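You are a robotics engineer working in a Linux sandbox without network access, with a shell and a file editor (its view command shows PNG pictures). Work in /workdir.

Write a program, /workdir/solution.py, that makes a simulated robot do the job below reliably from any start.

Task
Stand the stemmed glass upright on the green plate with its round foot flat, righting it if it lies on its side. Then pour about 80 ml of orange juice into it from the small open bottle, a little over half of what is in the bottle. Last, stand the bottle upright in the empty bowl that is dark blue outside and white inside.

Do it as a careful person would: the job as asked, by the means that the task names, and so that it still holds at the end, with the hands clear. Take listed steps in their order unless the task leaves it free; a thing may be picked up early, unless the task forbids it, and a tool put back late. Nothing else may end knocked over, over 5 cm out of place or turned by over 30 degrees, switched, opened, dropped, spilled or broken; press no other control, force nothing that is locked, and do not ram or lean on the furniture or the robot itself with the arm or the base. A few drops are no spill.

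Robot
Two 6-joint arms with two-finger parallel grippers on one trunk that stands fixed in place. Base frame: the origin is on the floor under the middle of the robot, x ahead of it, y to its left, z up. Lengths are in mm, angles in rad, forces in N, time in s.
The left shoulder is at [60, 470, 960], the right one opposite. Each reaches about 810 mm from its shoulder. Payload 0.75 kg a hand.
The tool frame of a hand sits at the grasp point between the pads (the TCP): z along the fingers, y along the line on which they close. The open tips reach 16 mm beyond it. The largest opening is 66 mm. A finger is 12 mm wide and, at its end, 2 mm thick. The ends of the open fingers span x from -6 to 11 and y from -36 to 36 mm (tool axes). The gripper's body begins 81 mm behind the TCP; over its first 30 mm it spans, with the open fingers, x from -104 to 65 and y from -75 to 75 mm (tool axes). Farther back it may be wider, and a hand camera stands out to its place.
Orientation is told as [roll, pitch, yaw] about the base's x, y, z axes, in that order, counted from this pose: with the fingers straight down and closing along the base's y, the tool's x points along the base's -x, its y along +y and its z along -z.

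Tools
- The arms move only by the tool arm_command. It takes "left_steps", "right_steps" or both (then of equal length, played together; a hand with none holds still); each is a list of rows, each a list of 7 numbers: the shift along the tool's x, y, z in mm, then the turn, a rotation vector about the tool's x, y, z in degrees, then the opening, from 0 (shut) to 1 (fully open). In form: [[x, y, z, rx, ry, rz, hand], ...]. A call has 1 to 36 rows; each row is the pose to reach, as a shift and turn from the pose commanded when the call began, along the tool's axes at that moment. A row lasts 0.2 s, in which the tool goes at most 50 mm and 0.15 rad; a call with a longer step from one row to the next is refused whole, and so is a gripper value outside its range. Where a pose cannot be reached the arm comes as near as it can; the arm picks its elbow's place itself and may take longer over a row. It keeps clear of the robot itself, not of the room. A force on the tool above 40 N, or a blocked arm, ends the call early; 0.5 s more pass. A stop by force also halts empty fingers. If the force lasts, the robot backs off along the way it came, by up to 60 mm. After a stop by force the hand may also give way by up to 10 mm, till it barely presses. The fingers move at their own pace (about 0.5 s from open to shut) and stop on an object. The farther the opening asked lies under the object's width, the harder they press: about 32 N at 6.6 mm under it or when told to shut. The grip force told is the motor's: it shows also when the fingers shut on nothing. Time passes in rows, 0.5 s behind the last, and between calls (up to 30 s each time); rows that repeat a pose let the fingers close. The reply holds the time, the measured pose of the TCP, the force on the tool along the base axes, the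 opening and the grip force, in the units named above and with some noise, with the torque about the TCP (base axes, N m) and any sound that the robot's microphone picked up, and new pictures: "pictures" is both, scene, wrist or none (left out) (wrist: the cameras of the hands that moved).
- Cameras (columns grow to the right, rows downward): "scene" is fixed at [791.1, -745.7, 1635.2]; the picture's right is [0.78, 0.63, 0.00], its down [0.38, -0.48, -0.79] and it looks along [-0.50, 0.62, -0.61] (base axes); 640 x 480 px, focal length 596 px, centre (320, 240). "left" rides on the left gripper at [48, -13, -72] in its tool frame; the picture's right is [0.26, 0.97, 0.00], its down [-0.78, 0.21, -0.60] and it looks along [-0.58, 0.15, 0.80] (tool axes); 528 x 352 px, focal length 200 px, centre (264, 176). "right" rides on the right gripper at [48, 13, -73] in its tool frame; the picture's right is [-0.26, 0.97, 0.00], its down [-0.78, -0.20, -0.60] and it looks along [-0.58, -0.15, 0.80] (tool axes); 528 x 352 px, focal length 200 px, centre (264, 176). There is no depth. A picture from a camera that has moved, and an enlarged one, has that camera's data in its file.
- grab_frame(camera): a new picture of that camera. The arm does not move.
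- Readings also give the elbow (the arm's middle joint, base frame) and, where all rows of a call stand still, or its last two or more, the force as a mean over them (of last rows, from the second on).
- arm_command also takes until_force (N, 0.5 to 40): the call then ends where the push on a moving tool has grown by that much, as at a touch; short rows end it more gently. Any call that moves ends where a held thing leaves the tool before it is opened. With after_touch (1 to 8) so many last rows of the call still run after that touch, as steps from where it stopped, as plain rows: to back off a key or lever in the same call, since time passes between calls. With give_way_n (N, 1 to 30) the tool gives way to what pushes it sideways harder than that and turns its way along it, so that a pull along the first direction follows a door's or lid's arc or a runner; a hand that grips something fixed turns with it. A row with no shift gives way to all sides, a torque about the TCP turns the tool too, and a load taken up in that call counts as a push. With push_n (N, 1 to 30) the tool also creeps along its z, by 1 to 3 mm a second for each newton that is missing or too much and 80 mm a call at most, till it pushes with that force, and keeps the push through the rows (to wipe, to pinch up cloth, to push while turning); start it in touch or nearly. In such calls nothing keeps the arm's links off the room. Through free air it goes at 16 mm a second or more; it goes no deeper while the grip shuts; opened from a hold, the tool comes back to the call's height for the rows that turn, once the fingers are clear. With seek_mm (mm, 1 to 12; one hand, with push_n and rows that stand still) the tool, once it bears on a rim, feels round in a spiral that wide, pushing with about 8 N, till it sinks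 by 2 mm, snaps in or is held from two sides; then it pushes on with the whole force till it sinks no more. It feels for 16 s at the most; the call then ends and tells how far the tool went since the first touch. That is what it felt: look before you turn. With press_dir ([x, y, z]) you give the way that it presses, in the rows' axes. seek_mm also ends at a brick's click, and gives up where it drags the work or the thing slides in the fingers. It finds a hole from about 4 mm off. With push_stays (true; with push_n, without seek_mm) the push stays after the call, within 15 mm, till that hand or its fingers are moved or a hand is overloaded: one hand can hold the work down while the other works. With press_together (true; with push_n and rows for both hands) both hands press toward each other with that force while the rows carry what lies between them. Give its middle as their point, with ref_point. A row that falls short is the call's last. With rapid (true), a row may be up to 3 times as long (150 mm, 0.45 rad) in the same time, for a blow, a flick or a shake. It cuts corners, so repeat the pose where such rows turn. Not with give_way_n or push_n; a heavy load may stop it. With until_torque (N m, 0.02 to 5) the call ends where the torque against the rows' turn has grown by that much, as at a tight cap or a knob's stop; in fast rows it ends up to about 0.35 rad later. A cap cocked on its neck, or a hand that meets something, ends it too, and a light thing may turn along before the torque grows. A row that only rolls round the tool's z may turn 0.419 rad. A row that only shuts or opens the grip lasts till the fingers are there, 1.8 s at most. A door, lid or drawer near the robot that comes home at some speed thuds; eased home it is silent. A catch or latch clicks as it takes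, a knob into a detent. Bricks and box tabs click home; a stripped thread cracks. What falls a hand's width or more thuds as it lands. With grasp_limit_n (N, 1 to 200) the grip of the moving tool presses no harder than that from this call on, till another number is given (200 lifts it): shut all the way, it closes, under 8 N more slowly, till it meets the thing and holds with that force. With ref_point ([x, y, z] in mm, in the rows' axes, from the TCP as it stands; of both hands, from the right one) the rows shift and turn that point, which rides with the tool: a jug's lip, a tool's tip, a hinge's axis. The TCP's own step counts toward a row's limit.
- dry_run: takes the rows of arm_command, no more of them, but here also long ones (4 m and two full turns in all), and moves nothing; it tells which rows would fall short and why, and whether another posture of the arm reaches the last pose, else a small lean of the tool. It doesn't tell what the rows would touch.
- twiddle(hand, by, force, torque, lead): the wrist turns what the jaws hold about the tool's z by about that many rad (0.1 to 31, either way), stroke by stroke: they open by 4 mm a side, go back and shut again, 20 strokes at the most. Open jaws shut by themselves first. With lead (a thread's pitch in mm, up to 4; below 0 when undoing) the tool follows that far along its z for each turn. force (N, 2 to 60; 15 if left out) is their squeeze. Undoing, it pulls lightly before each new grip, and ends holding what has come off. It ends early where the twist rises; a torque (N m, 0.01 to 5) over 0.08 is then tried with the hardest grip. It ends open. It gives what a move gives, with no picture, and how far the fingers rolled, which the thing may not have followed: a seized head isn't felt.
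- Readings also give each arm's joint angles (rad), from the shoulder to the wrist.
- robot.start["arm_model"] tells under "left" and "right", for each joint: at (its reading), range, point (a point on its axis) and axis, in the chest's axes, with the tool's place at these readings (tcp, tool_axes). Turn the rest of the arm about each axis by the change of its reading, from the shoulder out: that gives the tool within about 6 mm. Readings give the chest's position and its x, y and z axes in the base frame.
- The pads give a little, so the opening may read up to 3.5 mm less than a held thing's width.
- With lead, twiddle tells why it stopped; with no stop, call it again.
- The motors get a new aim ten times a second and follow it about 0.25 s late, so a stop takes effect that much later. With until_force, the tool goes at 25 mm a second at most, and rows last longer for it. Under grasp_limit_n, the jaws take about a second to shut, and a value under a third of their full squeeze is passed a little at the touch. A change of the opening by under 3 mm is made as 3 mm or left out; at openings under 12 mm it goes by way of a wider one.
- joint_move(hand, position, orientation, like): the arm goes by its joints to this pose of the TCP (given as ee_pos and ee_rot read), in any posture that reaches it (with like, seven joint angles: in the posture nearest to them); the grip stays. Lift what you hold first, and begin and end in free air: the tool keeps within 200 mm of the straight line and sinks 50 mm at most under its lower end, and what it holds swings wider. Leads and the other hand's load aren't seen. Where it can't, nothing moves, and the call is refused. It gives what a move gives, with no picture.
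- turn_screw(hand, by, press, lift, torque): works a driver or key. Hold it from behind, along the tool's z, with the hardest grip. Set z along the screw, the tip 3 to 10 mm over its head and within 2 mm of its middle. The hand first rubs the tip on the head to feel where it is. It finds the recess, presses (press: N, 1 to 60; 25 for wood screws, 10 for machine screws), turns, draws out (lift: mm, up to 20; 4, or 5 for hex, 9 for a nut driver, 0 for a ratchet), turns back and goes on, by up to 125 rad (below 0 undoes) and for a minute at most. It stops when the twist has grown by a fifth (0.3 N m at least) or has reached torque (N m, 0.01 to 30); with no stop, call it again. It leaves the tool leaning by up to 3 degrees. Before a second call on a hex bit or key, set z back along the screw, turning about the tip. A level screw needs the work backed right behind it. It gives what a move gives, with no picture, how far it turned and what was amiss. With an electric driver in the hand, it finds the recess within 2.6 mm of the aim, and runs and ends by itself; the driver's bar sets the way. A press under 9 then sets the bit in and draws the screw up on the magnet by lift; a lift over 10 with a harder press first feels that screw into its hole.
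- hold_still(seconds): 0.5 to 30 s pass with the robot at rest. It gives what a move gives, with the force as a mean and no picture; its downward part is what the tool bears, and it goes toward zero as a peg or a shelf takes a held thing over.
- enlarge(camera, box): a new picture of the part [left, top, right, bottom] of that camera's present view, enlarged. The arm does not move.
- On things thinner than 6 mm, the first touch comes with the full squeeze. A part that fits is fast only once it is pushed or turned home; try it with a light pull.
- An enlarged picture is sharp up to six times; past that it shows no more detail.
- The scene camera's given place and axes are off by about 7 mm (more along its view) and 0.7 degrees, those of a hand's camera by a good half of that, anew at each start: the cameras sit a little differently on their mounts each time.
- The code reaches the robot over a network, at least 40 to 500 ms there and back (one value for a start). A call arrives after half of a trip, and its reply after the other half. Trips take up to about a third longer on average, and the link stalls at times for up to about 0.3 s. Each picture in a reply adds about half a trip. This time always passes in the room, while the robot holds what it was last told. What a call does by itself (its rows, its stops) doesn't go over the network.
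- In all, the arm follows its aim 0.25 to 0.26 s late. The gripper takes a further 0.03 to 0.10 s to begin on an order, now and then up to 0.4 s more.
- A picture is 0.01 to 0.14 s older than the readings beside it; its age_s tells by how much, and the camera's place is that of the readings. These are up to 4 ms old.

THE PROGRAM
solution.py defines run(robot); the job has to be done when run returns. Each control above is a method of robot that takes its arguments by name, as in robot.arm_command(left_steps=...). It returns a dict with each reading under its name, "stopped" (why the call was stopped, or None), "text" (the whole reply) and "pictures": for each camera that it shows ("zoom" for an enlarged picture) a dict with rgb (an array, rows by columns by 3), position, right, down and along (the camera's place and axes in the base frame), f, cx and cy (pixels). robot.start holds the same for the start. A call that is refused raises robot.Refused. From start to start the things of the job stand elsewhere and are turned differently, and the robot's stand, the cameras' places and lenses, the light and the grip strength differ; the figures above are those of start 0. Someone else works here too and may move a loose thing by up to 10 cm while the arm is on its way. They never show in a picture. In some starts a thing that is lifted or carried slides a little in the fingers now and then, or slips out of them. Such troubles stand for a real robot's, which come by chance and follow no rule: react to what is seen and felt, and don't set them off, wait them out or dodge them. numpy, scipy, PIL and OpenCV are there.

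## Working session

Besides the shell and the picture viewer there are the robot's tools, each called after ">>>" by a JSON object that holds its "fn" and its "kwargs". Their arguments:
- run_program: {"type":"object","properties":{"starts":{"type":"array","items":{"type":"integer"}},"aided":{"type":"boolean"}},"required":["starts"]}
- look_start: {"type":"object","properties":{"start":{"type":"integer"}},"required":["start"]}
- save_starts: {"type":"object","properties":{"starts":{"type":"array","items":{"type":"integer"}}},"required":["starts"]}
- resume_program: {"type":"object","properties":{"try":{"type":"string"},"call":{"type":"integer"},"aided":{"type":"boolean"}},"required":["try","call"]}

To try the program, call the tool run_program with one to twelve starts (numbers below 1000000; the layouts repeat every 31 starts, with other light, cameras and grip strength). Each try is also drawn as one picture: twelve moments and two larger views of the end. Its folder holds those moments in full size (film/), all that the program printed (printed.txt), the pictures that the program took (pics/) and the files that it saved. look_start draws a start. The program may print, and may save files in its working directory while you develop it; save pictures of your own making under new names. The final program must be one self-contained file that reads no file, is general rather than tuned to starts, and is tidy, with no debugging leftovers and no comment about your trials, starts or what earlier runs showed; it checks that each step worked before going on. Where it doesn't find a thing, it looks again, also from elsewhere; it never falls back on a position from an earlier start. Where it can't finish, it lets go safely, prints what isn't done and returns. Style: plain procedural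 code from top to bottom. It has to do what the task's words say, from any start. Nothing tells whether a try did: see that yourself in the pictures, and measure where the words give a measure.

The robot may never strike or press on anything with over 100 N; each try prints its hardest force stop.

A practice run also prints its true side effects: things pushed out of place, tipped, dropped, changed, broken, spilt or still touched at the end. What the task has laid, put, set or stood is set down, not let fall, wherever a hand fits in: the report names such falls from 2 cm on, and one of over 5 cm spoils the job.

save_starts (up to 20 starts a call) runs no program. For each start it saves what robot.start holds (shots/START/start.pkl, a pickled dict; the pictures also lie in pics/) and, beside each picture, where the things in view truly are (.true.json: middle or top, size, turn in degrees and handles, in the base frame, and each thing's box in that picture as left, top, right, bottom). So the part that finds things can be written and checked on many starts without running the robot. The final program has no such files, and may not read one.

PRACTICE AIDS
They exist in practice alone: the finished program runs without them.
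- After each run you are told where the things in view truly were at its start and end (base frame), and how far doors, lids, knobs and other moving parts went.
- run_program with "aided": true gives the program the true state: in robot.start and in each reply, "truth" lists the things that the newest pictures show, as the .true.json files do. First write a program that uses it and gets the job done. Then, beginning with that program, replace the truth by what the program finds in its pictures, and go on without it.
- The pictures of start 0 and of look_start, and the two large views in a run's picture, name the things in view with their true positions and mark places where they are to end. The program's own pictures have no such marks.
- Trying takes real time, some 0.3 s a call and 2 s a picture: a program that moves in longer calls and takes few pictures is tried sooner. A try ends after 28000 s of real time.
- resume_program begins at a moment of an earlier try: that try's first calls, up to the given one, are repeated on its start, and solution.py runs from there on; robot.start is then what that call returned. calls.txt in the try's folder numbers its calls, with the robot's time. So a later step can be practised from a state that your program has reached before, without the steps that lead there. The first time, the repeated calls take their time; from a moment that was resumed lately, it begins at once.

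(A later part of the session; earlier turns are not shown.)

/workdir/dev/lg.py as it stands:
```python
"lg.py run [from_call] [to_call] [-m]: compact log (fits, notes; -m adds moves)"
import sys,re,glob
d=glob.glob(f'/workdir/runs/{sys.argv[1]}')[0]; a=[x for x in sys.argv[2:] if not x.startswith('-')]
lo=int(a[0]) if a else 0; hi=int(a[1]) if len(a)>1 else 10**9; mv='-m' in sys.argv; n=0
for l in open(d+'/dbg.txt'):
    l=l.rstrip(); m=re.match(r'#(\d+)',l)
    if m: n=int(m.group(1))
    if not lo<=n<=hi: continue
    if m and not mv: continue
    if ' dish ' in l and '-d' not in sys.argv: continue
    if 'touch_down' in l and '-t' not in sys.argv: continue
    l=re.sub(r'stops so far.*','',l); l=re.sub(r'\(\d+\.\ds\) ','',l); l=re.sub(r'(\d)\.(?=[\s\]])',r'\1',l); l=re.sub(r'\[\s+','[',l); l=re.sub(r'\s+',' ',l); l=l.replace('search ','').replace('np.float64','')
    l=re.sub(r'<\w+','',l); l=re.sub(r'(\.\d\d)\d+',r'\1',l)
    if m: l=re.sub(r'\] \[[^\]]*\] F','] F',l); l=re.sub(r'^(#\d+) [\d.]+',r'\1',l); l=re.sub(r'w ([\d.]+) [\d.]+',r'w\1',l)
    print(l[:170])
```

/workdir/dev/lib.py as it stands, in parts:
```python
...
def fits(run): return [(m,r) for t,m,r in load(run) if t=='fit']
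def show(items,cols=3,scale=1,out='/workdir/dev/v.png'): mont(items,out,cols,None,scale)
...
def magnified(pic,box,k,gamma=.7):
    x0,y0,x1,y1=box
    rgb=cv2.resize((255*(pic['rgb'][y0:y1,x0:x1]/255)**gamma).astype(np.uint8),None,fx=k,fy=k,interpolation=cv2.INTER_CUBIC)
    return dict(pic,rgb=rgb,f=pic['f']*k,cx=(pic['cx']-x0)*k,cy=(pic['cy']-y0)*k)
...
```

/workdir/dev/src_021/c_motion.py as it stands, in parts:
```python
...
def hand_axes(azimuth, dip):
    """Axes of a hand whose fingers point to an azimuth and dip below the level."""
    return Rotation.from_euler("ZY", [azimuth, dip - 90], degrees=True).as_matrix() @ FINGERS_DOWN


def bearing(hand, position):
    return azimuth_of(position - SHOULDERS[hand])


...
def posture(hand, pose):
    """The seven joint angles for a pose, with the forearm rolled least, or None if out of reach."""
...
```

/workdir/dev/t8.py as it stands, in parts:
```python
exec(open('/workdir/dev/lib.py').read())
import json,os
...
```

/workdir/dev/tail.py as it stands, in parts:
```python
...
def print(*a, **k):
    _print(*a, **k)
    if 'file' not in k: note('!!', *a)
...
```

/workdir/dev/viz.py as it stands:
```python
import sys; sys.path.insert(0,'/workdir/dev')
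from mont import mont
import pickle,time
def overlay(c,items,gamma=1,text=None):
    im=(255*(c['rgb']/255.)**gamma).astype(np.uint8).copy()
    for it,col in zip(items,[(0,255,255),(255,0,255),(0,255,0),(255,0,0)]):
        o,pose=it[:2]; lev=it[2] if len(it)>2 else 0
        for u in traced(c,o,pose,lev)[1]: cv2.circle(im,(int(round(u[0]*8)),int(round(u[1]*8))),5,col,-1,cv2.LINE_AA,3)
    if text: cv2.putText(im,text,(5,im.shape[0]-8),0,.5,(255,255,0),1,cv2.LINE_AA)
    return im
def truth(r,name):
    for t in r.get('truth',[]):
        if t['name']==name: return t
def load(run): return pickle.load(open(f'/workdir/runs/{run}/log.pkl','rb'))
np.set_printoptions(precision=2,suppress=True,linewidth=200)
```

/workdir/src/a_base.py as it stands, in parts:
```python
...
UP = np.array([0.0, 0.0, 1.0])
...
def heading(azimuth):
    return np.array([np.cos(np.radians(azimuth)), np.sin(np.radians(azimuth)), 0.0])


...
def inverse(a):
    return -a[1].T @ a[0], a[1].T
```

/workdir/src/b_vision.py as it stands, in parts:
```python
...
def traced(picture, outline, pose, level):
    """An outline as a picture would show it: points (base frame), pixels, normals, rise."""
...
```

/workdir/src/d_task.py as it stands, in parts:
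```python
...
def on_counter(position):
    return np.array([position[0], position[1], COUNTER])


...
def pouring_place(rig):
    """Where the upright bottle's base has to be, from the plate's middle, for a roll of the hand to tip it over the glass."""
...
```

```bash
cd /workdir && python dev/lg.py 022_start25 60 200 | cut -c1-150; echo; for s in 4 11; do python dev/lg.py 022_start$s 85 | grep -v 'OPEN\|SHUT' | cut -c1-150; done
```

```text
 v23 take bottle [554.2 219.1 920.6] tilt 3.1 az 109 yaw 4.8 level 49.3 m 0.57 off [-3 0 21]
 OPEN v24 juice bottle [556.0, 222.0, 964.0] tilt 0 plate [491.0, -184.0, 910.0] tilt 0 bowl [565.0, 60.0, 934.0] tilt 0
 SHUT v25 juice bottle [556.0, 221.0, 964.0] tilt 0 plate [491.0, -184.0, 910.0] tilt 0 bowl [565.0, 60.0, 934.0] tilt 0
 v26 hand_over bottle [356.5 87.2 1027.1] tilt 12.4 az 17 yaw 51.3 level 49.3 m 0.91 off [35 -7 15]
 v27 take bottle [341 84.4 1028.3] tilt 11.3 az 26 yaw 46.7 level 49.3 m 0.80 off [17 -8 15]
 v28 take bottle [346.9 91.7 1031.2] tilt 10.7 az 6 yaw 51.1 level 49.3 m 0.87 off [24 -5 17]
 v29 take bottle [354.9 95.5 1036.2] tilt 8.8 az 7 yaw 53.2 level 49.3 m 0.81 off [30 -2 21]
 OPEN v30 juice bottle [335.0, 99.0, 1078.0] tilt 5 plate [491.0, -184.0, 910.0] tilt 0 bowl [565.0, 60.0, 934.0] tilt 0
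 SHUT v31 juice bottle [336.0, 99.0, 1078.0] tilt 5 plate [491.0, -184.0, 910.0] tilt 0 bowl [565.0, 60.0, 934.0] tilt 0
 v33 glass_on_plate glass [488.2 -180.1 907.2] tilt 0.2 az 0 yaw 90.0 level 0.0 m 0.42 off [-5 5 1]
 v34 note_slide bottle [352.3 -167.2 1111 ] tilt 1.9 az 39 yaw 45.8 level 49.3 m 0.59 off [11 -9 21]
 v36 steer bottle [365.6 -203.6 1066.8] tilt 2.6 az -172 yaw 50.5 level 49.3 m 0.53 off [20 -47 -23]
 v38 steer bottle [370.5 -191 1049.7] tilt 2.7 az -159 yaw 53.0 level 49.3 m 0.50 off [25 -75 -40]
 v40 steer bottle [366.2 -158.3 1067.9] tilt 6.0 az -158 yaw 51.6 level 49.3 m 0.53 off [20 -72 -37]
 v42 steer bottle [353.8 -133.9 1080.2] tilt 3.5 az 22 yaw 36.8 level 49.3 m 0.58 off [10 -42 -22]
 v44 steer bottle [374.8 -187.7 1048.7] tilt 5.5 az 23 yaw 32.5 level 49.3 m 0.58 off [27 -65 -39]
 v46 steer bottle [356.8 -171.2 1066 ] tilt 3.4 az -163 yaw 28.6 level 49.3 m 0.50 off [22 -72 -38]
 v48 steer bottle [357.2 -134.8 1079.2] tilt 1.1 az -147 yaw 31.2 level 49.3 m 0.59 off [12 -44 -23]
 v50 steer bottle [366.5 -166.1 1063.3] tilt 3.6 az -162 yaw 21.1 level 49.3 m 0.54 off [11 -50 -25]
 TIPPED v51 read 80.5 true 73 mouth-glass [41.7 76.9 104.1]
 v52 measure_juice bottle [365.2 -162.4 1068.5] tilt 2.8 az -159 yaw 20.8 level 28.7 m 0.70 off [9 -44 -20]
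 POURED 39.6 level 28.7 full 49.3 tcp in thing [10.3 0 34.6] dip 3.3
 v53 note_slide bottle [356.6 -130.3 1126.2] tilt 8.6 az 18 yaw 48.1 level 28.7 m 0.76 off [13 -7 37]
 v55 steer bottle [364.4 -161.7 1066.5] tilt 1.3 az -36 yaw 39.5 level 28.7 m 0.70 off [13 -43 -21]
 v57 steer bottle [349.5 -165 1079.9] tilt 1.4 az 16 yaw 30.5 level 28.7 m 0.58 off [14 -52 -24]
 TIPPED v58 read 87.3 true 81 mouth-glass [43.2 101.3 111.6]
 v59 measure_juice bottle [347 -159.6 1088.3] tilt 0.7 az -61 yaw 28.1 level 38.1 m 0.64 off [11 -50 -23]
 POURED 21.5 level 38.1 full 49.3 tcp in thing [13.2 0 18 ] dip 3.3
 v60 note_slide bottle [347.3 -114.4 1125.9] tilt 7.2 az 25 yaw 51.0 level 38.1 m 0.65 off [19 -1 14]
 v62 steer bottle [346 -160.8 1088.4] tilt 3.2 az 18 yaw 31.4 level 38.1 m 0.68 off [13 -50 -23]
 v64 steer bottle [370.2 -164.4 1043.1] tilt 5.9 az -160 yaw 20.7 level 38.1 m 0.62 off [13 -52 -37]
 v66 steer bottle [377.3 -170.4 1071.8] tilt 4.7 az 21 yaw 17.4 level 38.1 m 0.64 off [22 -54 -28]
 v68 steer bottle [365 -191.6 1043.2] tilt 3.8 az 27 yaw 18.1 level 38.1 m 0.60 off [29 -75 -44]
 v70 steer bottle [356.6 -147.4 1077.6] tilt 11.4 az -156 yaw 16.3 level 38.1 m 0.59 off [11 -60 -30]
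 v72 steer bottle [382.9 -171.2 1047 ] tilt 6.7 az 25 yaw 11.7 level 38.1 m 0.60 off [26 -61 -38]
 v74 steer bottle [350.2 -163.3 1070 ] tilt 7.2 az -151 yaw 16.9 level 38.1 m 0.63 off [9 -59 -30]
 v76 steer bottle [378.6 -165.6 1054.4] tilt 5.6 az 23 yaw 15.5 level 38.1 m 0.57 off [21 -56 -33]

 v29 take bottle [318.4 112.3 1043.8] tilt 2.3 az -56 yaw 55.3 level 70.2 m 0.95 off [-8 9 2]
 v33 glass_on_plate glass [513.7 -187 905 ] tilt 0.6 az -132 yaw 90.0 level 0.0 m 0.31 off [8 -6 -1]
 v34 note_slide bottle [379.9 -156.6 1114.3] tilt 2.1 az 47 yaw 44.5 level 70.2 m 0.81 off [-2 8 -1]
 v36 steer bottle [388.9 -161.2 1116.9] tilt 3.6 az 42 yaw 47.5 level 70.2 m 0.68 off [8 4 2]
 v38 steer bottle [377.6 -165 1067.9] tilt 2.8 az 24 yaw 45.8 level 70.2 m 0.65 off [8 1 2]
 TIPPED v39 read 74.1 true 76 mouth-glass [-0.7 14.2 64.5]
 v40 measure_juice bottle [381.9 -162.4 1057.1] tilt 3.7 az 33 yaw 44.8 level 69.2 m 0.71 off [8 -0 -0]
 POURED 2.0 level 69.2 full 70.2 tcp in thing [-0.1 0 29.5] dip 3.4
 v41 note_slide bottle [373.7 -151.1 1055.4] tilt 0.6 az 141 yaw 45.5 level 69.2 m 0.81 off [-3 9 -1]
 v43 steer bottle [381.1 -163.5 1056 ] tilt 4.1 az 30 yaw 45.3 level 69.2 m 0.68 off [9 -1 -0]
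 TIPPED v44 read 82.8 true 84 mouth-glass [-0.9 12.3 51 ]
 v45 measure_juice bottle [379.5 -161.2 1057.8] tilt 3.4 az 25 yaw 43.7 level 41.1 m 0.79 off [8 0 1]
 POURED 55.8 level 41.1 full 70.2 tcp in thing [-0.5 0 29.5] dip 3.4
 v46 note_slide bottle [370.1 -153.1 1055.3] tilt 0.4 az 162 yaw 45.7 level 41.1 m 0.91 off [-5 7 -2]
 v48 steer bottle [379.3 -162.1 1057.8] tilt 4.0 az 23 yaw 43.9 level 41.1 m 0.78 off [8 -0 1]
 TIPPED v49 read 86.3 true 88 mouth-glass [-1.2 10.5 45 ]
 v50 measure_juice bottle [380.2 -161.1 1058.1] tilt 3.2 az 17 yaw 42.8 level 28.5 m 0.68 off [9 -0 1]
 POURED 80.1 level 28.5 full 70.2 tcp in thing [2.4 0 30.5] dip 3.4
 v52 take bottle [334.7 106.7 1042.6] tilt 1.0 az -71 yaw 50.6 level 28.5 m 0.69 off [5 1 3]
 v53 take bottle [332.2 107 1041.8] tilt 1.0 az -71 yaw 50.6 level 28.5 m 0.58 off [3 1 3]
 HELD bottle tcp in thing [1.1 0 75.6] dip 52.7 lean 0.0
 v57 steer bottle [512.9 104.2 1020 ] tilt 0.6 az -38 yaw 54.0 level 28.5 m 0.89 off [9 -3 1]
 v59 steer bottle [530.3 114.2 980 ] tilt 0.1 az -103 yaw 56.4 level 28.5 m 0.93 off [13 1 -2]
 v61 steer bottle [524.8 109.2 940.8] tilt 0.4 az 150 yaw 53.3 level 28.5 m 0.86 off [11 0 -2]
 ABOVE v62 juice bottle [514.0, 111.0, 978.0] tilt 5 plate [501.0, -182.0, 910.0] tilt 0 bowl [515.0, 110.0, 934.0] tilt 0
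 DOWN v63 juice bottle [518.0, 109.0, 974.0] tilt 5 plate [501.0, -182.0, 910.0] tilt 0 bowl [515.0, 110.0, 934.0] tilt 0
 touch -1.7 aim [-0.4 1 -3.4]
 v65 stand_bottle bottle [523.4 106.3 908 ] tilt 0.0 az 127 yaw 52.1 level 27.3 m 0.66 off [10 -2 -0]
!! Done: the glass stands on the plate with about 80 ml in it, the bottle in the bowl.
 v66 bottle [509.3 95.4 890.9] tilt 0.3 az 32 yaw 51.3 level 27.9 m 0.48 off [-3 -12 -17]
 FINAL level 27.9 -> 81.3 ml (own 80.1) m 0.48 [513.0, 108.0, 972.0] tilt 0 [515.0, 110.0, 934.0] tilt 0
 v34 glass_on_plate glass [450.1 -312.8 905.4] tilt 0.9 az 23 yaw 0.0 level 0.0 m 0.40 off [-11 -2 -1]
 v35 note_slide bottle [325.8 -268.5 1121.2] tilt 1.4 az 36 yaw 37.2 level 70.8 m 0.93 off [2 8 -8]
 v37 steer bottle [310.5 -279.6 1130.8] tilt 2.7 az 38 yaw 38.3 level 70.8 m 0.69 off [-12 -1 2]
 v39 steer bottle [321.8 -271.6 1070.2] tilt 0.4 az 154 yaw 38.3 level 70.8 m 0.70 off [-13 -1 1]
 TIPPED v40 read 73.6 true 72 mouth-glass [1.5 13.2 69 ]
 v41 measure_juice bottle [324.2 -270.3 1062.4] tilt 1.1 az 63 yaw 38.0 level 70.8 m 0.67 off [-12 -0 1]
 POURED 0.0 level 70.8 full 70.8 tcp in thing [1 0 29.4] dip 1.5
 v42 note_slide bottle [339 -256.4 1056.1] tilt 0.7 az -171 yaw 37.5 level 70.8 m 0.88 off [1 12 -5]
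 v44 steer bottle [323.9 -270.4 1062.4] tilt 0.9 az 2 yaw 38.7 level 70.8 m 0.66 off [-12 -1 1]
 TIPPED v45 read 83.0 true 82 mouth-glass [3.3 13.2 54.9]
 v46 measure_juice bottle [322.3 -269.3 1064.6] tilt 1.2 az 9 yaw 37.8 level 47.5 m 0.68 off [-12 -1 2]
 POURED 44.8 level 47.5 full 70.8 tcp in thing [-0.3 0 26.9] dip 1.5
 v47 note_slide bottle [336 -257.8 1056.3] tilt 0.8 az 179 yaw 37.7 level 47.5 m 0.86 off [-1 10 -7]
 v49 steer bottle [322.7 -271.5 1064.4] tilt 2.1 az 74 yaw 38.3 level 47.5 m 0.72 off [-13 -0 1]
 TIPPED v50 read 87.5 true 86 mouth-glass [2.3 10.6 45.8]
 v51 measure_juice bottle [323.9 -270.7 1064.3] tilt 1.3 az 88 yaw 38.2 level 34.0 m 0.68 off [-13 -0 2]
 POURED 70.6 level 34.0 full 70.8 tcp in thing [2.3 0 27.8] dip 1.5
 v52 note_slide bottle [335.4 -258.5 1055.1] tilt 0.7 az -145 yaw 37.8 level 34.0 m 0.95 off [-2 10 -7]
 v54 steer bottle [323.3 -271.7 1063.3] tilt 1.1 az 40 yaw 39.3 level 34.0 m 0.70 off [-13 -2 1]
 TIPPED v55 read 88.9 true 87 mouth-glass [2.9 8.6 42.2]
 v56 measure_juice bottle [324.6 -270.7 1064 ] tilt 0.9 az 83 yaw 37.6 level 29.2 m 0.68 off [-12 -2 1]
 POURED 79.9 level 29.2 full 70.8 tcp in thing [3.6 0 28.4] dip 1.5
 v58 take bottle [319.7 108.9 1037.6] tilt 0.9 az -65 yaw 51.0 level 29.2 m 0.59 off [-7 5 -3]
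 v59 take bottle [323.1 108.4 1035 ] tilt 0.9 az -65 yaw 51.0 level 29.2 m 0.51 off [-3 4 -5]
 HELD bottle tcp in thing [1.3 0 80.6] dip 46.9 lean 0.0
 v63 steer bottle [530.6 4 1016.2] tilt 4.4 az -45 yaw 43.0 level 29.2 m 0.89 off [18 -12 1]
 v65 steer bottle [531.3 -2.5 980.5] tilt 0.9 az 140 yaw 45.5 level 29.2 m 0.85 off [21 -8 -2]
 v67 steer bottle [524.7 -7.3 944.9] tilt 1.5 az 119 yaw 39.0 level 29.2 m 0.70 off [16 -10 -0]
 v69 steer bottle [530.1 -1.6 939.4] tilt 0.3 az -43 yaw 38.6 level 29.2 m 0.68 off [17 -9 -1]
 ABOVE v70 juice bottle [512.0, 8.0, 981.0] tilt 6 plate [461.0, -308.0, 910.0] tilt 0 bowl [515.0, 10.0, 934.0] tilt 0
 DOWN v71 juice bottle [513.0, 6.0, 974.0] tilt 6 plate [461.0, -308.0, 910.0] tilt 0 bowl [515.0, 10.0, 934.0] tilt 0
 touch 0.8 aim [-0.9 0 1.4]
 v73 stand_bottle bottle [532.4 -1 908 ] tilt 0.2 az -53 yaw 43.5 level 24.7 m 0.69 off [15 -12 -0]
!! Done: the glass stands on the plate with about 80 ml in it, the bottle in the bowl.
 v74 bottle [521.7 12.1 918.9] tilt 0.5 az -160 yaw 42.5 level 29.9 m 0.51 off [4 1 11]
 FINAL level 29.9 -> 78.5 ml (own 79.9) m 0.51 [517.0, 11.0, 972.0] tilt 0 [515.0, 10.0, 934.0] tilt 0
```

```bash
cd /workdir && python dev/lg.py 022_start2 78 | cut -c1-150
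```

```text
 v28 take bottle [367.9 84.2 1032.2] tilt 8.2 az -122 yaw 47.9 level 71.4 m 0.83 off [35 -21 -10]
 OPEN v29 juice bottle [328.0, 97.0, 1106.0] tilt 2 plate [548.0, -180.0, 910.0] tilt 0 bowl [565.0, 60.0, 934.0] tilt 0
 SHUT v30 juice bottle [328.0, 97.0, 1106.0] tilt 4 plate [548.0, -180.0, 910.0] tilt 0 bowl [565.0, 60.0, 934.0] tilt 0
 v32 glass_on_plate glass [548.8 -165.8 907 ] tilt 0.2 az -7 yaw 0.0 level 0.0 m 0.43 off [-1 13 1]
 v33 note_slide bottle [416.6 -144.2 1119.6] tilt 2.3 az 51 yaw 42.4 level 71.4 m 0.37 off [19 -24 -1]
 v35 steer bottle [389 -126.5 1120.9] tilt 10.3 az 30 yaw 36.2 level 71.4 m 0.72 off [-0 -3 -2]
 v37 steer bottle [414.8 -142.6 1067.7] tilt 0.8 az 11 yaw 36.1 level 71.4 m 0.62 off [4 -5 -4]
 TIPPED v38 read 73.4 true 68 mouth-glass [7.6 19.3 70.1]
 v39 measure_juice bottle [418.7 -138.4 1064 ] tilt 2.3 az 40 yaw 38.9 level 59.2 m 0.65 off [4 -5 7]
 POURED 23.4 level 59.2 full 71.4 tcp in thing [-0.3 0 28.9] dip -0.1
 v40 note_slide bottle [446 -159.1 1054.2] tilt 6.1 az -166 yaw 38.9 level 59.2 m 0.43 off [22 -29 -3]
 v42 steer bottle [459.8 -214.9 1039.5] tilt 3.8 az 61 yaw 33.4 level 59.2 m 0.68 off [45 -79 -18]
 v44 steer bottle [391.9 -134.1 1092 ] tilt 1.1 az -163 yaw 33.2 level 59.2 m 0.45 off [30 -68 -5]
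 v46 steer bottle [398 -102.9 1084.1] tilt 3.6 az -146 yaw 32.1 level 59.2 m 0.58 off [14 -36 0]
 v48 steer bottle [418.6 -143.6 1078.5] tilt 1.0 az 24 yaw 33.9 level 59.2 m 0.55 off [22 -40 -0]
 TIPPED v49 read 80.0 true 75 mouth-glass [26.7 64.7 64 ]
 v50 measure_juice bottle [406.6 -128.9 1085.3] tilt 6.0 az 34 yaw 37.4 level 53.0 m 0.56 off [16 -24 7]
 POURED 35.3 level 53.0 full 71.4 tcp in thing [3.5 0 22 ] dip -0.1
 v51 note_slide bottle [419.3 -130.4 1074.3] tilt 4.6 az -136 yaw 43.4 level 53.0 m 0.48 off [20 -33 -4]
 v53 steer bottle [400.9 -122.3 1088.1] tilt 8.6 az 23 yaw 39.9 level 53.0 m 0.64 off [14 -18 9]
 v55 steer bottle [418.8 -158.8 1075.5] tilt 0.8 az -164 yaw 31.8 level 53.0 m 0.61 off [21 -39 5]
 v57 steer bottle [392.1 -114.9 1082.3] tilt 5.1 az 27 yaw 30.6 level 53.0 m 0.61 off [7 -11 11]
 v59 steer bottle [414 -139.2 1077.6] tilt 5.2 az -143 yaw 31.8 level 53.0 m 0.63 off [6 -19 10]
 v61 steer bottle [414.1 -136 1076.6] tilt 3.4 az -152 yaw 32.7 level 53.0 m 0.69 off [8 -16 10]
 TIPPED v62 read 85.5 true 80 mouth-glass [16.5 32.4 39.9]
 v63 measure_juice bottle [413.3 -132.5 1085.1] tilt 4.2 az -149 yaw 32.2 level 27.2 m 0.60 off [5 -14 19]
 POURED 84.9 level 27.2 full 71.4 tcp in thing [10.7 0 22.3] dip -0.1
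 v65 take bottle [335.7 112 1062.3] tilt 1.7 az -60 yaw 50.8 level 27.2 m 0.74 off [-0 3 23]
 v66 take bottle [337.3 110.3 1061 ] tilt 1.7 az -60 yaw 50.8 level 27.2 m 0.74 off [1 2 23]
 OPEN v67 juice bottle [337.0, 107.0, 1102.0] tilt 4 plate [548.0, -180.0, 910.0] tilt 0 bowl [565.0, 60.0, 934.0] tilt 0
 SHUT v68 juice bottle [337.0, 107.0, 1101.0] tilt 4 plate [548.0, -180.0, 910.0] tilt 0 bowl [565.0, 60.0, 934.0] tilt 0
 HELD bottle tcp in thing [0.6 0 80.2] dip 52.2 lean 0.0
 v70 steer bottle [551.2 85.6 1019.1] tilt 4.5 az 130 yaw 51.8 level 27.2 m 0.64 off [-11 4 26]
!! While standing the bottle in the bowl: the left arm did not get through: out of reach.
!! While drawing back, the left arm did not get through: out of reach.
!! While standing the bottle in the bowl: the right arm did not get through: stopped (left hand): the force on the tool passed its limit at 40 N (the 
 HELD bottle tcp in thing [0.6 0 80.2] dip 52.2 lean 0.0
 v74 steer bottle [553.8 90.9 1016.6] tilt 4.6 az 131 yaw 53.2 level 27.2 m 0.65 off [-9 9 24]
!! While standing the bottle in the bowl: the left arm did not get through: out of reach.
!! While drawing back, the left arm did not get through: out of reach.
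 ABOVE v75 juice bottle [458.0, 276.0, 967.0] tilt 1 plate [548.0, -180.0, 910.0] tilt 0 bowl [565.0, 60.0, 934.0] tilt 0
 DOWN v76 juice bottle [459.0, 274.0, 964.0] tilt 1 plate [548.0, -180.0, 910.0] tilt 0 bowl [565.0, 60.0, 934.0] tilt 0
 touch 24.9 aim [-1.2 1.6 -9.9]
!! Not done: standing the bottle in the bowl. About 85 ml are poured.
 v77 bottle [462.6 280.5 931 ] tilt 0.0 az -48 yaw 38.3 level 29.5 m 0.60 off [3 6 31]
 FINAL level 29.5 -> 80.4 ml (own 84.9) m 0.60 [460.0, 274.0, 964.0] tilt 0 [565.0, 60.0, 934.0] tilt 0
```

```bash
cd /workdir && cat > dev/t9.py <<'EOF'
exec(open('/workdir/dev/lib.py').read())
items=[]
for run,vs in [(a.split(':')[0],list(map(int,a.split(':')[1].split(',')))) for a in sys.argv[1:]]:
    for m,r in fits(run):
        if m['v'] in vs:
            o=globals()[m['outline']]
            pic=m['picture']; u=traced(pic,o,r['pose'],r['level'])[1]; c=(u.min(0)+u.max(0))/2; h=(u.max(0)-u.min(0)).max()*.68; H,W=pic['rgb'].shape[:2]
            lo=np.maximum(c-[h*.8,h],0).astype(int); hi=np.minimum(c+[h*.8,h],[W,H]).astype(int)
            c=magnified(pic,(*lo,*hi),440/(hi-lo).max(),.8); im=c['rgb'].copy()
            for u in traced(c,o,r['pose'],r['level'])[1][::2]: cv2.circle(im,(int(round(u[0]*8)),int(round(u[1]*8))),9,(0,255,255),-1,cv2.LINE_AA,3)
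            cv2.putText(im,'%s v%d l%.0f m%.2f'%(run[-2:],m['v'],r['level'],r['match']),(4,16),0,.5,(255,255,0),1,cv2.LINE_AA)
            items.append(im)
show(items,min(4,len(items)),.9)
EOF
python dev/lg.py 022_start25 50 62 | cut -c1-150; python dev/t9.py 022_start25:20,21,26,36 022_start2:37,39,42,63
```

```text
 v20 seek_bottle bottle [539.9 227.6 918.9] tilt 0.6 az -176 yaw 3.8 level 49.3 m 0.70 off [-17 6 19]
 v21 pick_bottle bottle [543.9 219.3 908 ] tilt 6.2 az 5 yaw 5.9 level 62.4 m 0.67 off [-5 -2 8]
 v22 take bottle [547.4 217.3 920.3] tilt 6.3 az 32 yaw 3.3 level 49.3 m 0.55 off [-3 -1 20]
 v23 take bottle [554.2 219.1 920.6] tilt 3.1 az 109 yaw 4.8 level 49.3 m 0.57 off [-3 0 21]
```

View /workdir/dev/v.png

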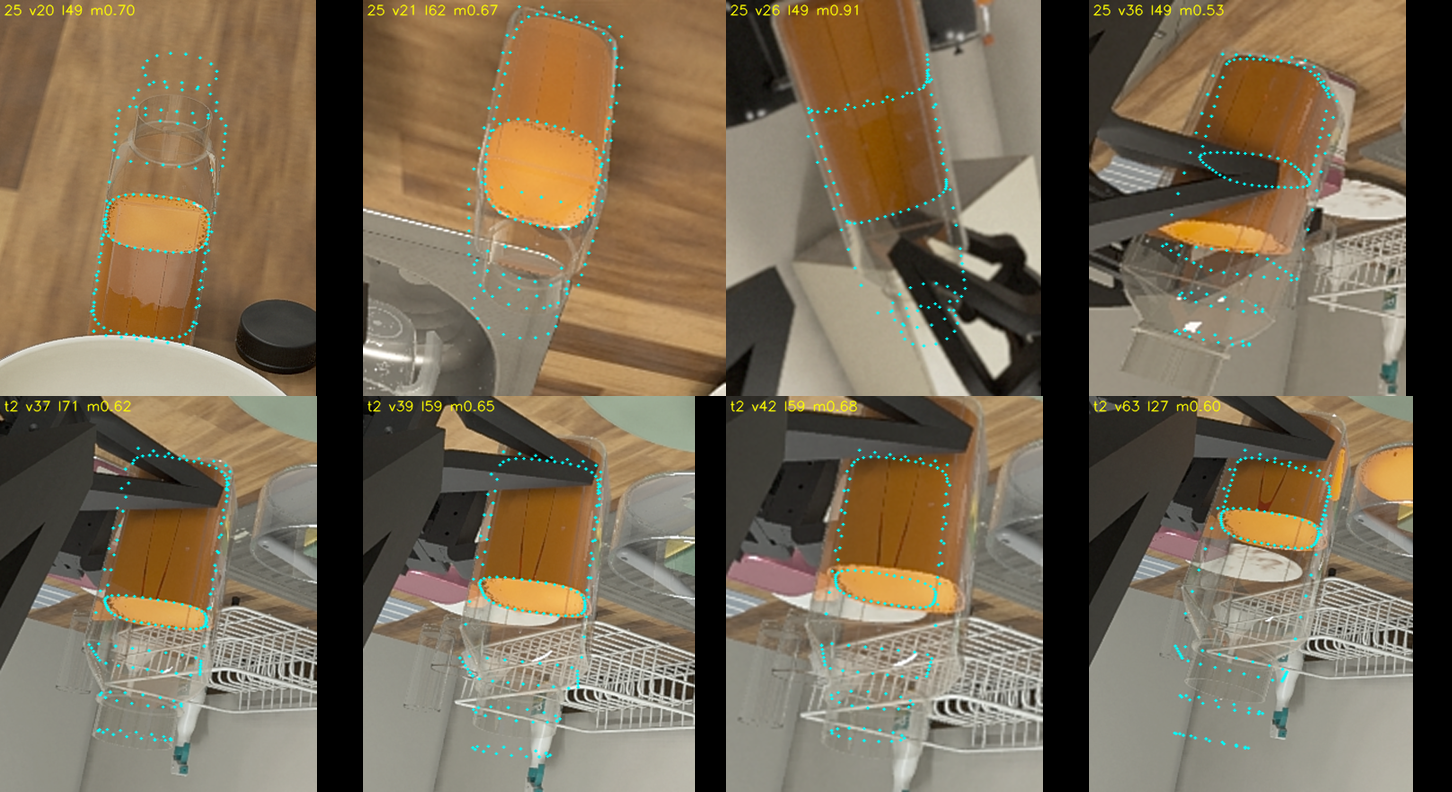

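```bash
cd /workdir && cat > dev/t8.py <<'EOF'
exec(open('/workdir/dev/lib.py').read())
import json,os
for s in range(31):
    if s==15: continue
    f=glob.glob(f'shots/{s}/**/*scene*.true.json',recursive=True)[0]; J=json.load(open(f)); J=J if isinstance(J,list) else J['things']
    T={t['name']:t for t in J}
    plate=on_counter(T['side plate']['centre'])
    held=inverse((UP*30,hand_axes(0,2)))
    rig=SimpleNamespace(place={'plate':plate},held=held)
    p=plate+pouring_place(rig); a=bearing('right',p); W=on_counter(p-heading(a)*80)
    out=[]
    for h,dip in ((295,55),(270,45),(250,40)):
      best=None
      for phi in range(0,95,5):
        for d in range(200,330,20):
            pose=(W+heading(a+phi)*d+UP*h,hand_axes(a+phi+180+10,dip))
            q=posture('left',pose)
            if q is not None and abs(q[4])<1.3: best=(phi,d,q[3:].round(1).tolist(),pose[0][:2].round().tolist()); break
        if best: break
      out.append(best)
    print(s,W[:2].round(),'a %.0f'%a,out[0],out[1][:2],out[2])
EOF
python dev/t8.py
```

```text
0 [ 325. -103.] a 54 (15, 200, [0.4, 0.6, 1.8, -0.9], [396.0, 83.0]) (10, 200) (5, 200, [0.7, 0.9, 1.6, -1.2], [427.0, 68.0])
1 [ 317. -171.] a 49 (25, 240, [0.5, 0.5, 1.7, -0.8], [382.0, 60.0]) (15, 280) (15, 200, [0.6, 0.8, 1.5, -1.0], [404.0, 9.0])
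2 [ 420. -152.] a 41 (40, 320, [0.5, 0.6, 1.8, -0.9], [467.0, 165.0]) (35, 260) (35, 200, [0.6, 0.7, 1.4, -1.0], [467.0, 43.0])
3 [ 428. -224.] a 34 (55, 320, [0.6, 0.4, 1.6, -0.7], [435.0, 96.0]) (50, 260) (45, 260, [0.5, 0.7, 1.5, -0.9], [479.0, 31.0])
4 [ 372. -161.] a 45 (35, 260, [0.6, 0.5, 1.7, -0.8], [418.0, 95.0]) (25, 300) (25, 200, [0.6, 0.8, 1.5, -1.0], [441.0, 27.0])
5 [ 388. -219.] a 37 (45, 320, [0.5, 0.5, 1.7, -0.7], [431.0, 98.0]) (40, 280) (35, 300, [0.5, 0.8, 1.6, -1.0], [479.0, 66.0])
6 [ 341. -180.] a 46 (30, 280, [0.5, 0.5, 1.7, -0.8], [409.0, 92.0]) (25, 220) (20, 220, [0.5, 0.8, 1.6, -1.0], [431.0, 21.0])
7 [ 327. -118.] a 53 (15, 300, [0.4, 0.6, 1.9, -1.0], [440.0, 159.0]) (10, 200) (10, 200, [0.8, 0.8, 1.5, -1.2], [418.0, 60.0])
8 [ 328. -127.] a 52 (20, 220, [0.5, 0.5, 1.8, -0.8], [396.0, 82.0]) (15, 200) (10, 200, [0.7, 0.8, 1.6, -1.1], [422.0, 49.0])
9 [ 296. -172.] a 52 (20, 240, [0.5, 0.5, 1.7, -0.8], [372.0, 56.0]) (10, 300) (10, 200, [0.7, 0.8, 1.5, -1.1], [391.0, 4.0])
10 [ 430. -197.] a 36 (50, 320, [0.5, 0.5, 1.7, -0.7], [450.0, 122.0]) (45, 260) (40, 280, [0.5, 0.8, 1.5, -1.0], [496.0, 75.0])
11 [ 336. -268.] a 36 (45, 320, [0.5, 0.4, 1.7, -0.6], [385.0, 48.0]) (40, 280) (35, 280, [0.5, 0.7, 1.5, -0.9], [426.0, -3.0])
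12 [ 379. -226.] a 37 (45, 320, [0.5, 0.5, 1.7, -0.7], [422.0, 91.0]) (40, 260) (35, 280, [0.5, 0.8, 1.5, -1.0], [464.0, 40.0])
13 [ 313. -232.] a 43 (35, 280, [0.6, 0.4, 1.7, -0.7], [370.0, 42.0]) (25, 300) (25, 220, [0.5, 0.7, 1.4, -0.9], [395.0, -27.0])
14 [ 381. -167.] a 43 (35, 300, [0.5, 0.5, 1.8, -0.8], [442.0, 127.0]) (30, 240) (25, 280, [0.5, 0.8, 1.7, -1.1], [484.0, 93.0])
16 [ 305. -180.] a 50 (20, 300, [0.5, 0.6, 1.8, -0.9], [409.0, 101.0]) (15, 240) (15, 200, [0.7, 0.8, 1.5, -1.0], [391.0, 1.0])
17 [ 328. -179.] a 47 (25, 300, [0.5, 0.6, 1.8, -0.9], [419.0, 107.0]) (20, 240) (20, 200, [0.7, 0.8, 1.4, -1.0], [405.0, 6.0])
18 [ 336. -159.] a 48 (25, 260, [0.4, 0.5, 1.8, -0.8], [410.0, 90.0]) (20, 200) (15, 200, [0.5, 0.8, 1.6, -1.0], [425.0, 20.0])
19 [ 349. -151.] a 48 (25, 300, [0.5, 0.6, 1.9, -0.9], [437.0, 136.0]) (20, 240) (20, 200, [0.7, 0.8, 1.5, -1.1], [424.0, 34.0])
20 [ 325. -233.] a 42 (35, 320, [0.6, 0.5, 1.7, -0.8], [398.0, 78.0]) (30, 260) (25, 280, [0.5, 0.8, 1.5, -1.0], [435.0, 24.0])
21 [ 309. -250.] a 41 (35, 320, [0.5, 0.5, 1.7, -0.7], [384.0, 61.0]) (30, 260) (25, 280, [0.5, 0.8, 1.5, -1.0], [421.0, 6.0])
22 [ 317. -161.] a 50 (20, 280, [0.4, 0.6, 1.8, -0.9], [412.0, 102.0]) (15, 220) (10, 260, [0.4, 0.9, 1.7, -1.1], [446.0, 64.0])
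23 [ 346. -211.] a 42 (35, 320, [0.6, 0.5, 1.7, -0.8], [417.0, 101.0]) (30, 260) (25, 280, [0.5, 0.8, 1.6, -1.0], [454.0, 47.0])
24 [ 396. -213.] a 37 (45, 320, [0.4, 0.5, 1.8, -0.7], [439.0, 105.0]) (40, 280) (35, 300, [0.4, 0.8, 1.6, -1.0], [487.0, 73.0])
25 [ 361. -164.] a 45 (30, 300, [0.5, 0.6, 1.8, -0.9], [437.0, 126.0]) (25, 240) (25, 200, [0.7, 0.8, 1.4, -1.0], [429.0, 24.0])
26 [ 336. -154.] a 49 (25, 260, [0.5, 0.5, 1.8, -0.8], [409.0, 95.0]) (20, 200) (15, 200, [0.5, 0.8, 1.6, -1.1], [425.0, 25.0])
27 [ 279. -178.] a 53 (15, 260, [0.5, 0.5, 1.8, -0.8], [376.0, 63.0]) (10, 200) (5, 200, [0.5, 0.8, 1.6, -1.0], [385.0, -8.0])
28 [353. -97.] a 52 (20, 220, [0.4, 0.6, 1.8, -0.9], [422.0, 112.0]) (15, 200) (10, 200, [0.6, 0.9, 1.7, -1.2], [447.0, 79.0])
29 [ 349. -138.] a 49 (25, 260, [0.5, 0.6, 1.8, -0.9], [421.0, 112.0]) (20, 200) (15, 200, [0.5, 0.8, 1.6, -1.1], [437.0, 42.0])
30 [ 365. -101.] a 50 (25, 200, [0.5, 0.5, 1.8, -0.8], [416.0, 93.0]) (20, 200) (15, 200, [0.7, 0.8, 1.6, -1.2], [448.0, 81.0])
```

```bash
cd /workdir && python dev/lg.py 022_start2 180 236 -m -d | cut -c1-190; grep -n "out of reach" runs/022_start2/dbg.txt | cut -c1-500
```

```text
#181 take l at [313.8 129.1 1179.1] err [-1.7 2.1 -0.1] F [0 -1 7] w65.7 q4,5 -0.22 1.23
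 v66 take bottle [337.3 110.3 1061 ] tilt 1.7 az -60 yaw 50.8 level 27.2 m 0.74 off [1 2 23]
#184 settle l at [338.2 107.1 1141.1] err [-1.6 0.7 -0.7] F [-1 -3 8] w65.7 q4,5 -0.22 1.11
 OPEN v67 juice bottle [337.0, 107.0, 1102.0] tilt 4 plate [548.0, -180.0, 910.0] tilt 0 bowl [565.0, 60.0, 934.0] tilt 0
#186 set_grip l at [338.8 106.8 1140.8] err [-1 0.4 -1 ] F [2 -1 9] w47.7 q4,5 -0.22 1.10
 SHUT v68 juice bottle [337.0, 107.0, 1101.0] tilt 4 plate [548.0, -180.0, 910.0] tilt 0 bowl [565.0, 60.0, 934.0] tilt 0
#188 withdraw r at [373.9 92.4 1054.4] err [1.7 0.3 -21.2] F [-3 -8 -4] w66.0 q4,5 0.50 -0.77
#189 withdraw r at [293.2 9.5 1053.3] err [1.7 4.1 -20.8] F [6 14 -7] w66.0 q4,5 0.56 -0.98
#190 rest r at [233 -258.4 1166.9] err [3 1.6 -3.1] F [7 6 5] w66.0 q4,5 0.05 0.29
#191 stand_bottle l at [560.1 84.7 1094.8] err [-0.8 -0.9 -12.2] F [-26 18 -10] w47.7 q4,5 -0.01 1.24
#192 watch r at [413 -78.6 1137.8] err [-0.6 -0.8 -7.2] F [-13 -12 -12] w66.0 q4,5 -0.01 1.18
 HELD bottle tcp in thing [0.6 0 80.2] dip 52.2 lean 0.0
 v69 steer dish bowl [554.3 63.5 889.7] tilt 4.8 az -32 yaw 0.1 level 0.0 m 0.00 off [-8 2 -10]
 v70 steer bottle [551.2 85.6 1019.1] tilt 4.5 az 130 yaw 51.8 level 27.2 m 0.64 off [-11 4 26]
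#196 settle l at [566.4 65.6 1069.6] err [-1.5 6.8 -2.5] F [-2 3 1] w47.7 q4,5 0.00 1.42 left hand out of reach, approached as far as the arm can: row 4 (row 4: the arm i
!! While standing the bottle in the bowl: the left arm did not get through: out of reach.
#198 withdraw r at [413.8 -77.7 1146.3] err [0.2 0.1 -6.7] F [-12 -13 -11] w66.0 q4,5 -0.01 1.22
#199 withdraw r at [372.5 -124 1255.4] err [5 4.9 -13.9] F [-4 -6 -13] w66.0 q4,5 -0.00 1.63
#200 rest r at [231.1 -257.2 1164.7] err [1.1 2.8 -5.3] F [5 4 7] w66.0 q4,5 -0.01 0.30
#201 recover l at [565.2 65.4 1072.1] err [-1.2 -0.2 -77.9] F [-11 9 1] w47.7 q4,5 0.00 1.43 left hand out of reach, approached as far as the arm can: row 2 (row 2: the a
!! While drawing back, the left arm did not get through: out of reach.
 v71 seek_dish dish bowl [562.1 86.1 882.3] tilt 1.5 az -138 yaw 90.0 level 0.0 m 0.00 off [-4 25 -18]
#203 stand_bottle l at [565.8 80.9 1071 ] err [3.7 -5.2 -36 ] F [29 -23 11] w47.7 q4,5 0.00 1.25
#204 watch r at [230.8 -257.8 1164.2] err [-183.8 -180.6 19.2] F [-0 -1 -1] w66.0 q4,5 -0.01 0.30 stopped (left hand): the force on the tool passed its limit at 40 N (the
!! While standing the bottle in the bowl: the right arm did not get through: stopped (left hand): the force on the tool passed its limit at 40 N (the readings are from af
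#206 withdraw r at [230.9 -258.4 1170.2] err [0.1 -0.6 -2 ] F [-2 -3 -9] w66.0 q4,5 -0.00 0.33 
#207 withdraw r at [194.4 -302.3 1187.8] err [0.7 1.2 -5.1] F [2 5 -6] w66.0 q4,5 -0.05 0.58 
#208 rest r at [225.9 -260.2 1170.8] err [-4.1 -0.2 0.8] F [-5 -4 4] w66.0 q4,5 0.03 0.31 
#209 recover l at [566.3 80.7 1118.1] err [4.2 -5.4 -31.9] F [-20 15 -6] w47.7 q4,5 0.00 1.36 
#210 rest l at [233.4 297.1 1166 ] err [3.4 -2.9 -4 ] F [7 -7 7] w47.7 q4,5 0.01 1.42 
 v72 seek_dish dish bowl [561 85.4 884.4] tilt 1.3 az -94 yaw 90.0 level 0.0 m 0.00 off [-4 25 -16]
#212 stand_bottle l at [558.9 85.9 1094.5] err [-2.1 0.5 -12.5] F [-24 17 -13] w47.7 q4,5 -0.00 1.25 
#213 watch r at [413.2 -77.8 1137.5] err [-0.4 0.1 -7.5] F [-12 -12 -11] w66.0 q4,5 -0.00 1.18 
 HELD bottle tcp in thing [0.6 0 80.2] dip 52.2 lean 0.0
 v73 steer dish bowl [554.1 63.6 889.5] tilt 4.8 az -31 yaw 0.1 level 0.0 m 0.00 off [-8 2 -11]
 v74 steer bottle [553.8 90.9 1016.6] tilt 4.6 az 131 yaw 53.2 level 27.2 m 0.65 off [-9 9 24]
#217 settle l at [564.8 64.3 1072.6] err [-0.6 10.9 -1.8] F [-11 9 -5] w47.4 q4,5 0.00 1.42 left hand out of reach, approached as far as the arm can: row 4 (row 4: the ar
!! While standing the bottle in the bowl: the left arm did not get through: out of reach.
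#219 withdraw r at [413 -77 1146.1] err [-0.6 0.9 -6.9] F [-12 -12 -10] w66.0 q4,5 0.01 1.22 
#220 withdraw r at [374.3 -122.9 1252.9] err [6.8 6.1 -16.4] F [-2 -5 -12] w66.0 q4,5 0.01 1.63 
#221 rest r at [230.7 -257.3 1165.5] err [0.7 2.7 -4.5] F [4 6 8] w66.0 q4,5 0.03 0.31 
#222 recover l at [562.7 66 1080.6] err [-2.1 1.7 -69.4] F [-4 3 -1] w47.4 q4,5 0.00 1.46 left hand out of reach, approached as far as the arm can: row 2 (row 2: the arm 
!! While drawing back, the left arm did not get through: out of reach.
#223 rest r at [231.4 -258.3 1164.9] err [1.4 1.7 -5.1] F [5 5 7] w66.0 q4,5 0.02 0.31 
#224 put_back l at [466.4 270.1 1110.7] err [5 -2 -17.5] F [17 -6 6] w47.4 q4,5 0.35 1.17 
#225 put_back l at [460.2 272.5 1006.7] err [-1.2 0.4 -1.5] F [2 -1 5] w47.4 q4,5 0.47 0.80 
 ABOVE v75 juice bottle [458.0, 276.0, 967.0] tilt 1 plate [548.0, -180.0, 910.0] tilt 0 bowl [565.0, 60.0, 934.0] tilt 0
 DOWN v76 juice bottle [459.0, 274.0, 964.0] tilt 1 plate [548.0, -180.0, 910.0] tilt 0 bowl [565.0, 60.0, 934.0] tilt 0
 touch 24.9 aim [-1.2 1.6 -9.9]
#233 withdraw l at [459.5 273.3 994.5] err [-1.9 1.2 -6.7] F [-8 4 -4] w66.0 q4,5 0.48 0.77 
#234 withdraw l at [420.6 325.6 1099.8] err [2.3 -1.4 -17 ] F [2 -2 -9] w66.0 q4,5 0.43 1.16 
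#235 rest l at [233.3 297.2 1167 ] err [3.3 -2.8 -3 ] F [7 -5 8] w66.0 q4,5 0.01 1.42 
!! Not done: standing the bottle in the bowl. About 85 ml are poured.
 v77 bottle [462.6 280.5 931 ] tilt 0.0 az -48 yaw 38.3 level 29.5 m 0.60 off [3 6 31]
 FINAL level 29.5 -> 80.4 ml (own 84.9) m 0.60 [460.0, 274.0, 964.0] tilt 0 [565.0, 60.0, 934.0] tilt 0
168:#196 318.4 settle<steer l at [ 566.4   65.6 1069.6] err [-1.5  6.8 -2.5] [-0.2  0.4  0.9] F [-2.  3.  1.] w 47.7 31.3 q4,5 0.00 1.42  left hand out of reach, approached as far as the arm can: row 4 (row 4: the arm is stretched; short by 6.0 mm and 0.017 rad)
169:!! While standing the bottle in the bowl: the left arm did not get through: out of reach.
173:#201 328.8 recover l at [ 565.2   65.4 1072.1] err [ -1.2  -0.2 -77.9] [ 3.7  3.3 -0. ] F [-11.   9.   1.] w 47.7 30.5 q4,5 0.00 1.43  left hand out of reach, approached as far as the arm can: row 2 (row 2: the arm is stretched; short by 16.0 mm and 0.017 rad)
174:!! While drawing back, the left arm did not get through: out of reach.
190:#217 353.5 settle<steer l at [ 564.8   64.3 1072.6] err [-0.6 10.9 -1.8] [-0.4  0.2  1.4] F [-11.   9.  -5.] w 47.4 31.0 q4,5 0.00 1.42  left hand out of reach, approached as far as the arm can: row 4 (row 4: the arm is stretched; short by 11.0 mm and 0.017 rad) | stops so far: 1, the hardest at 40 N
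191:!! While standing the bottle in the bowl: the left arm did not get through: out of reach.
195:#222 364.1 recover l at [ 562.7   66.  1080.6] err [ -2.1   1.7 -69.4] [2.9 2.6 0. ] F [-4.  3. -1.] w 47.4 30.8 q4,5 0.00 1.46  left hand out of reach, approached as far as the arm can: row 2 (row 2: the arm is stretched; short by 8.0 mm and 0.0 rad) | stops so far: 1, the hardest at 40 N
196:!! While drawing back, the left arm did not get through: out of reach.
```

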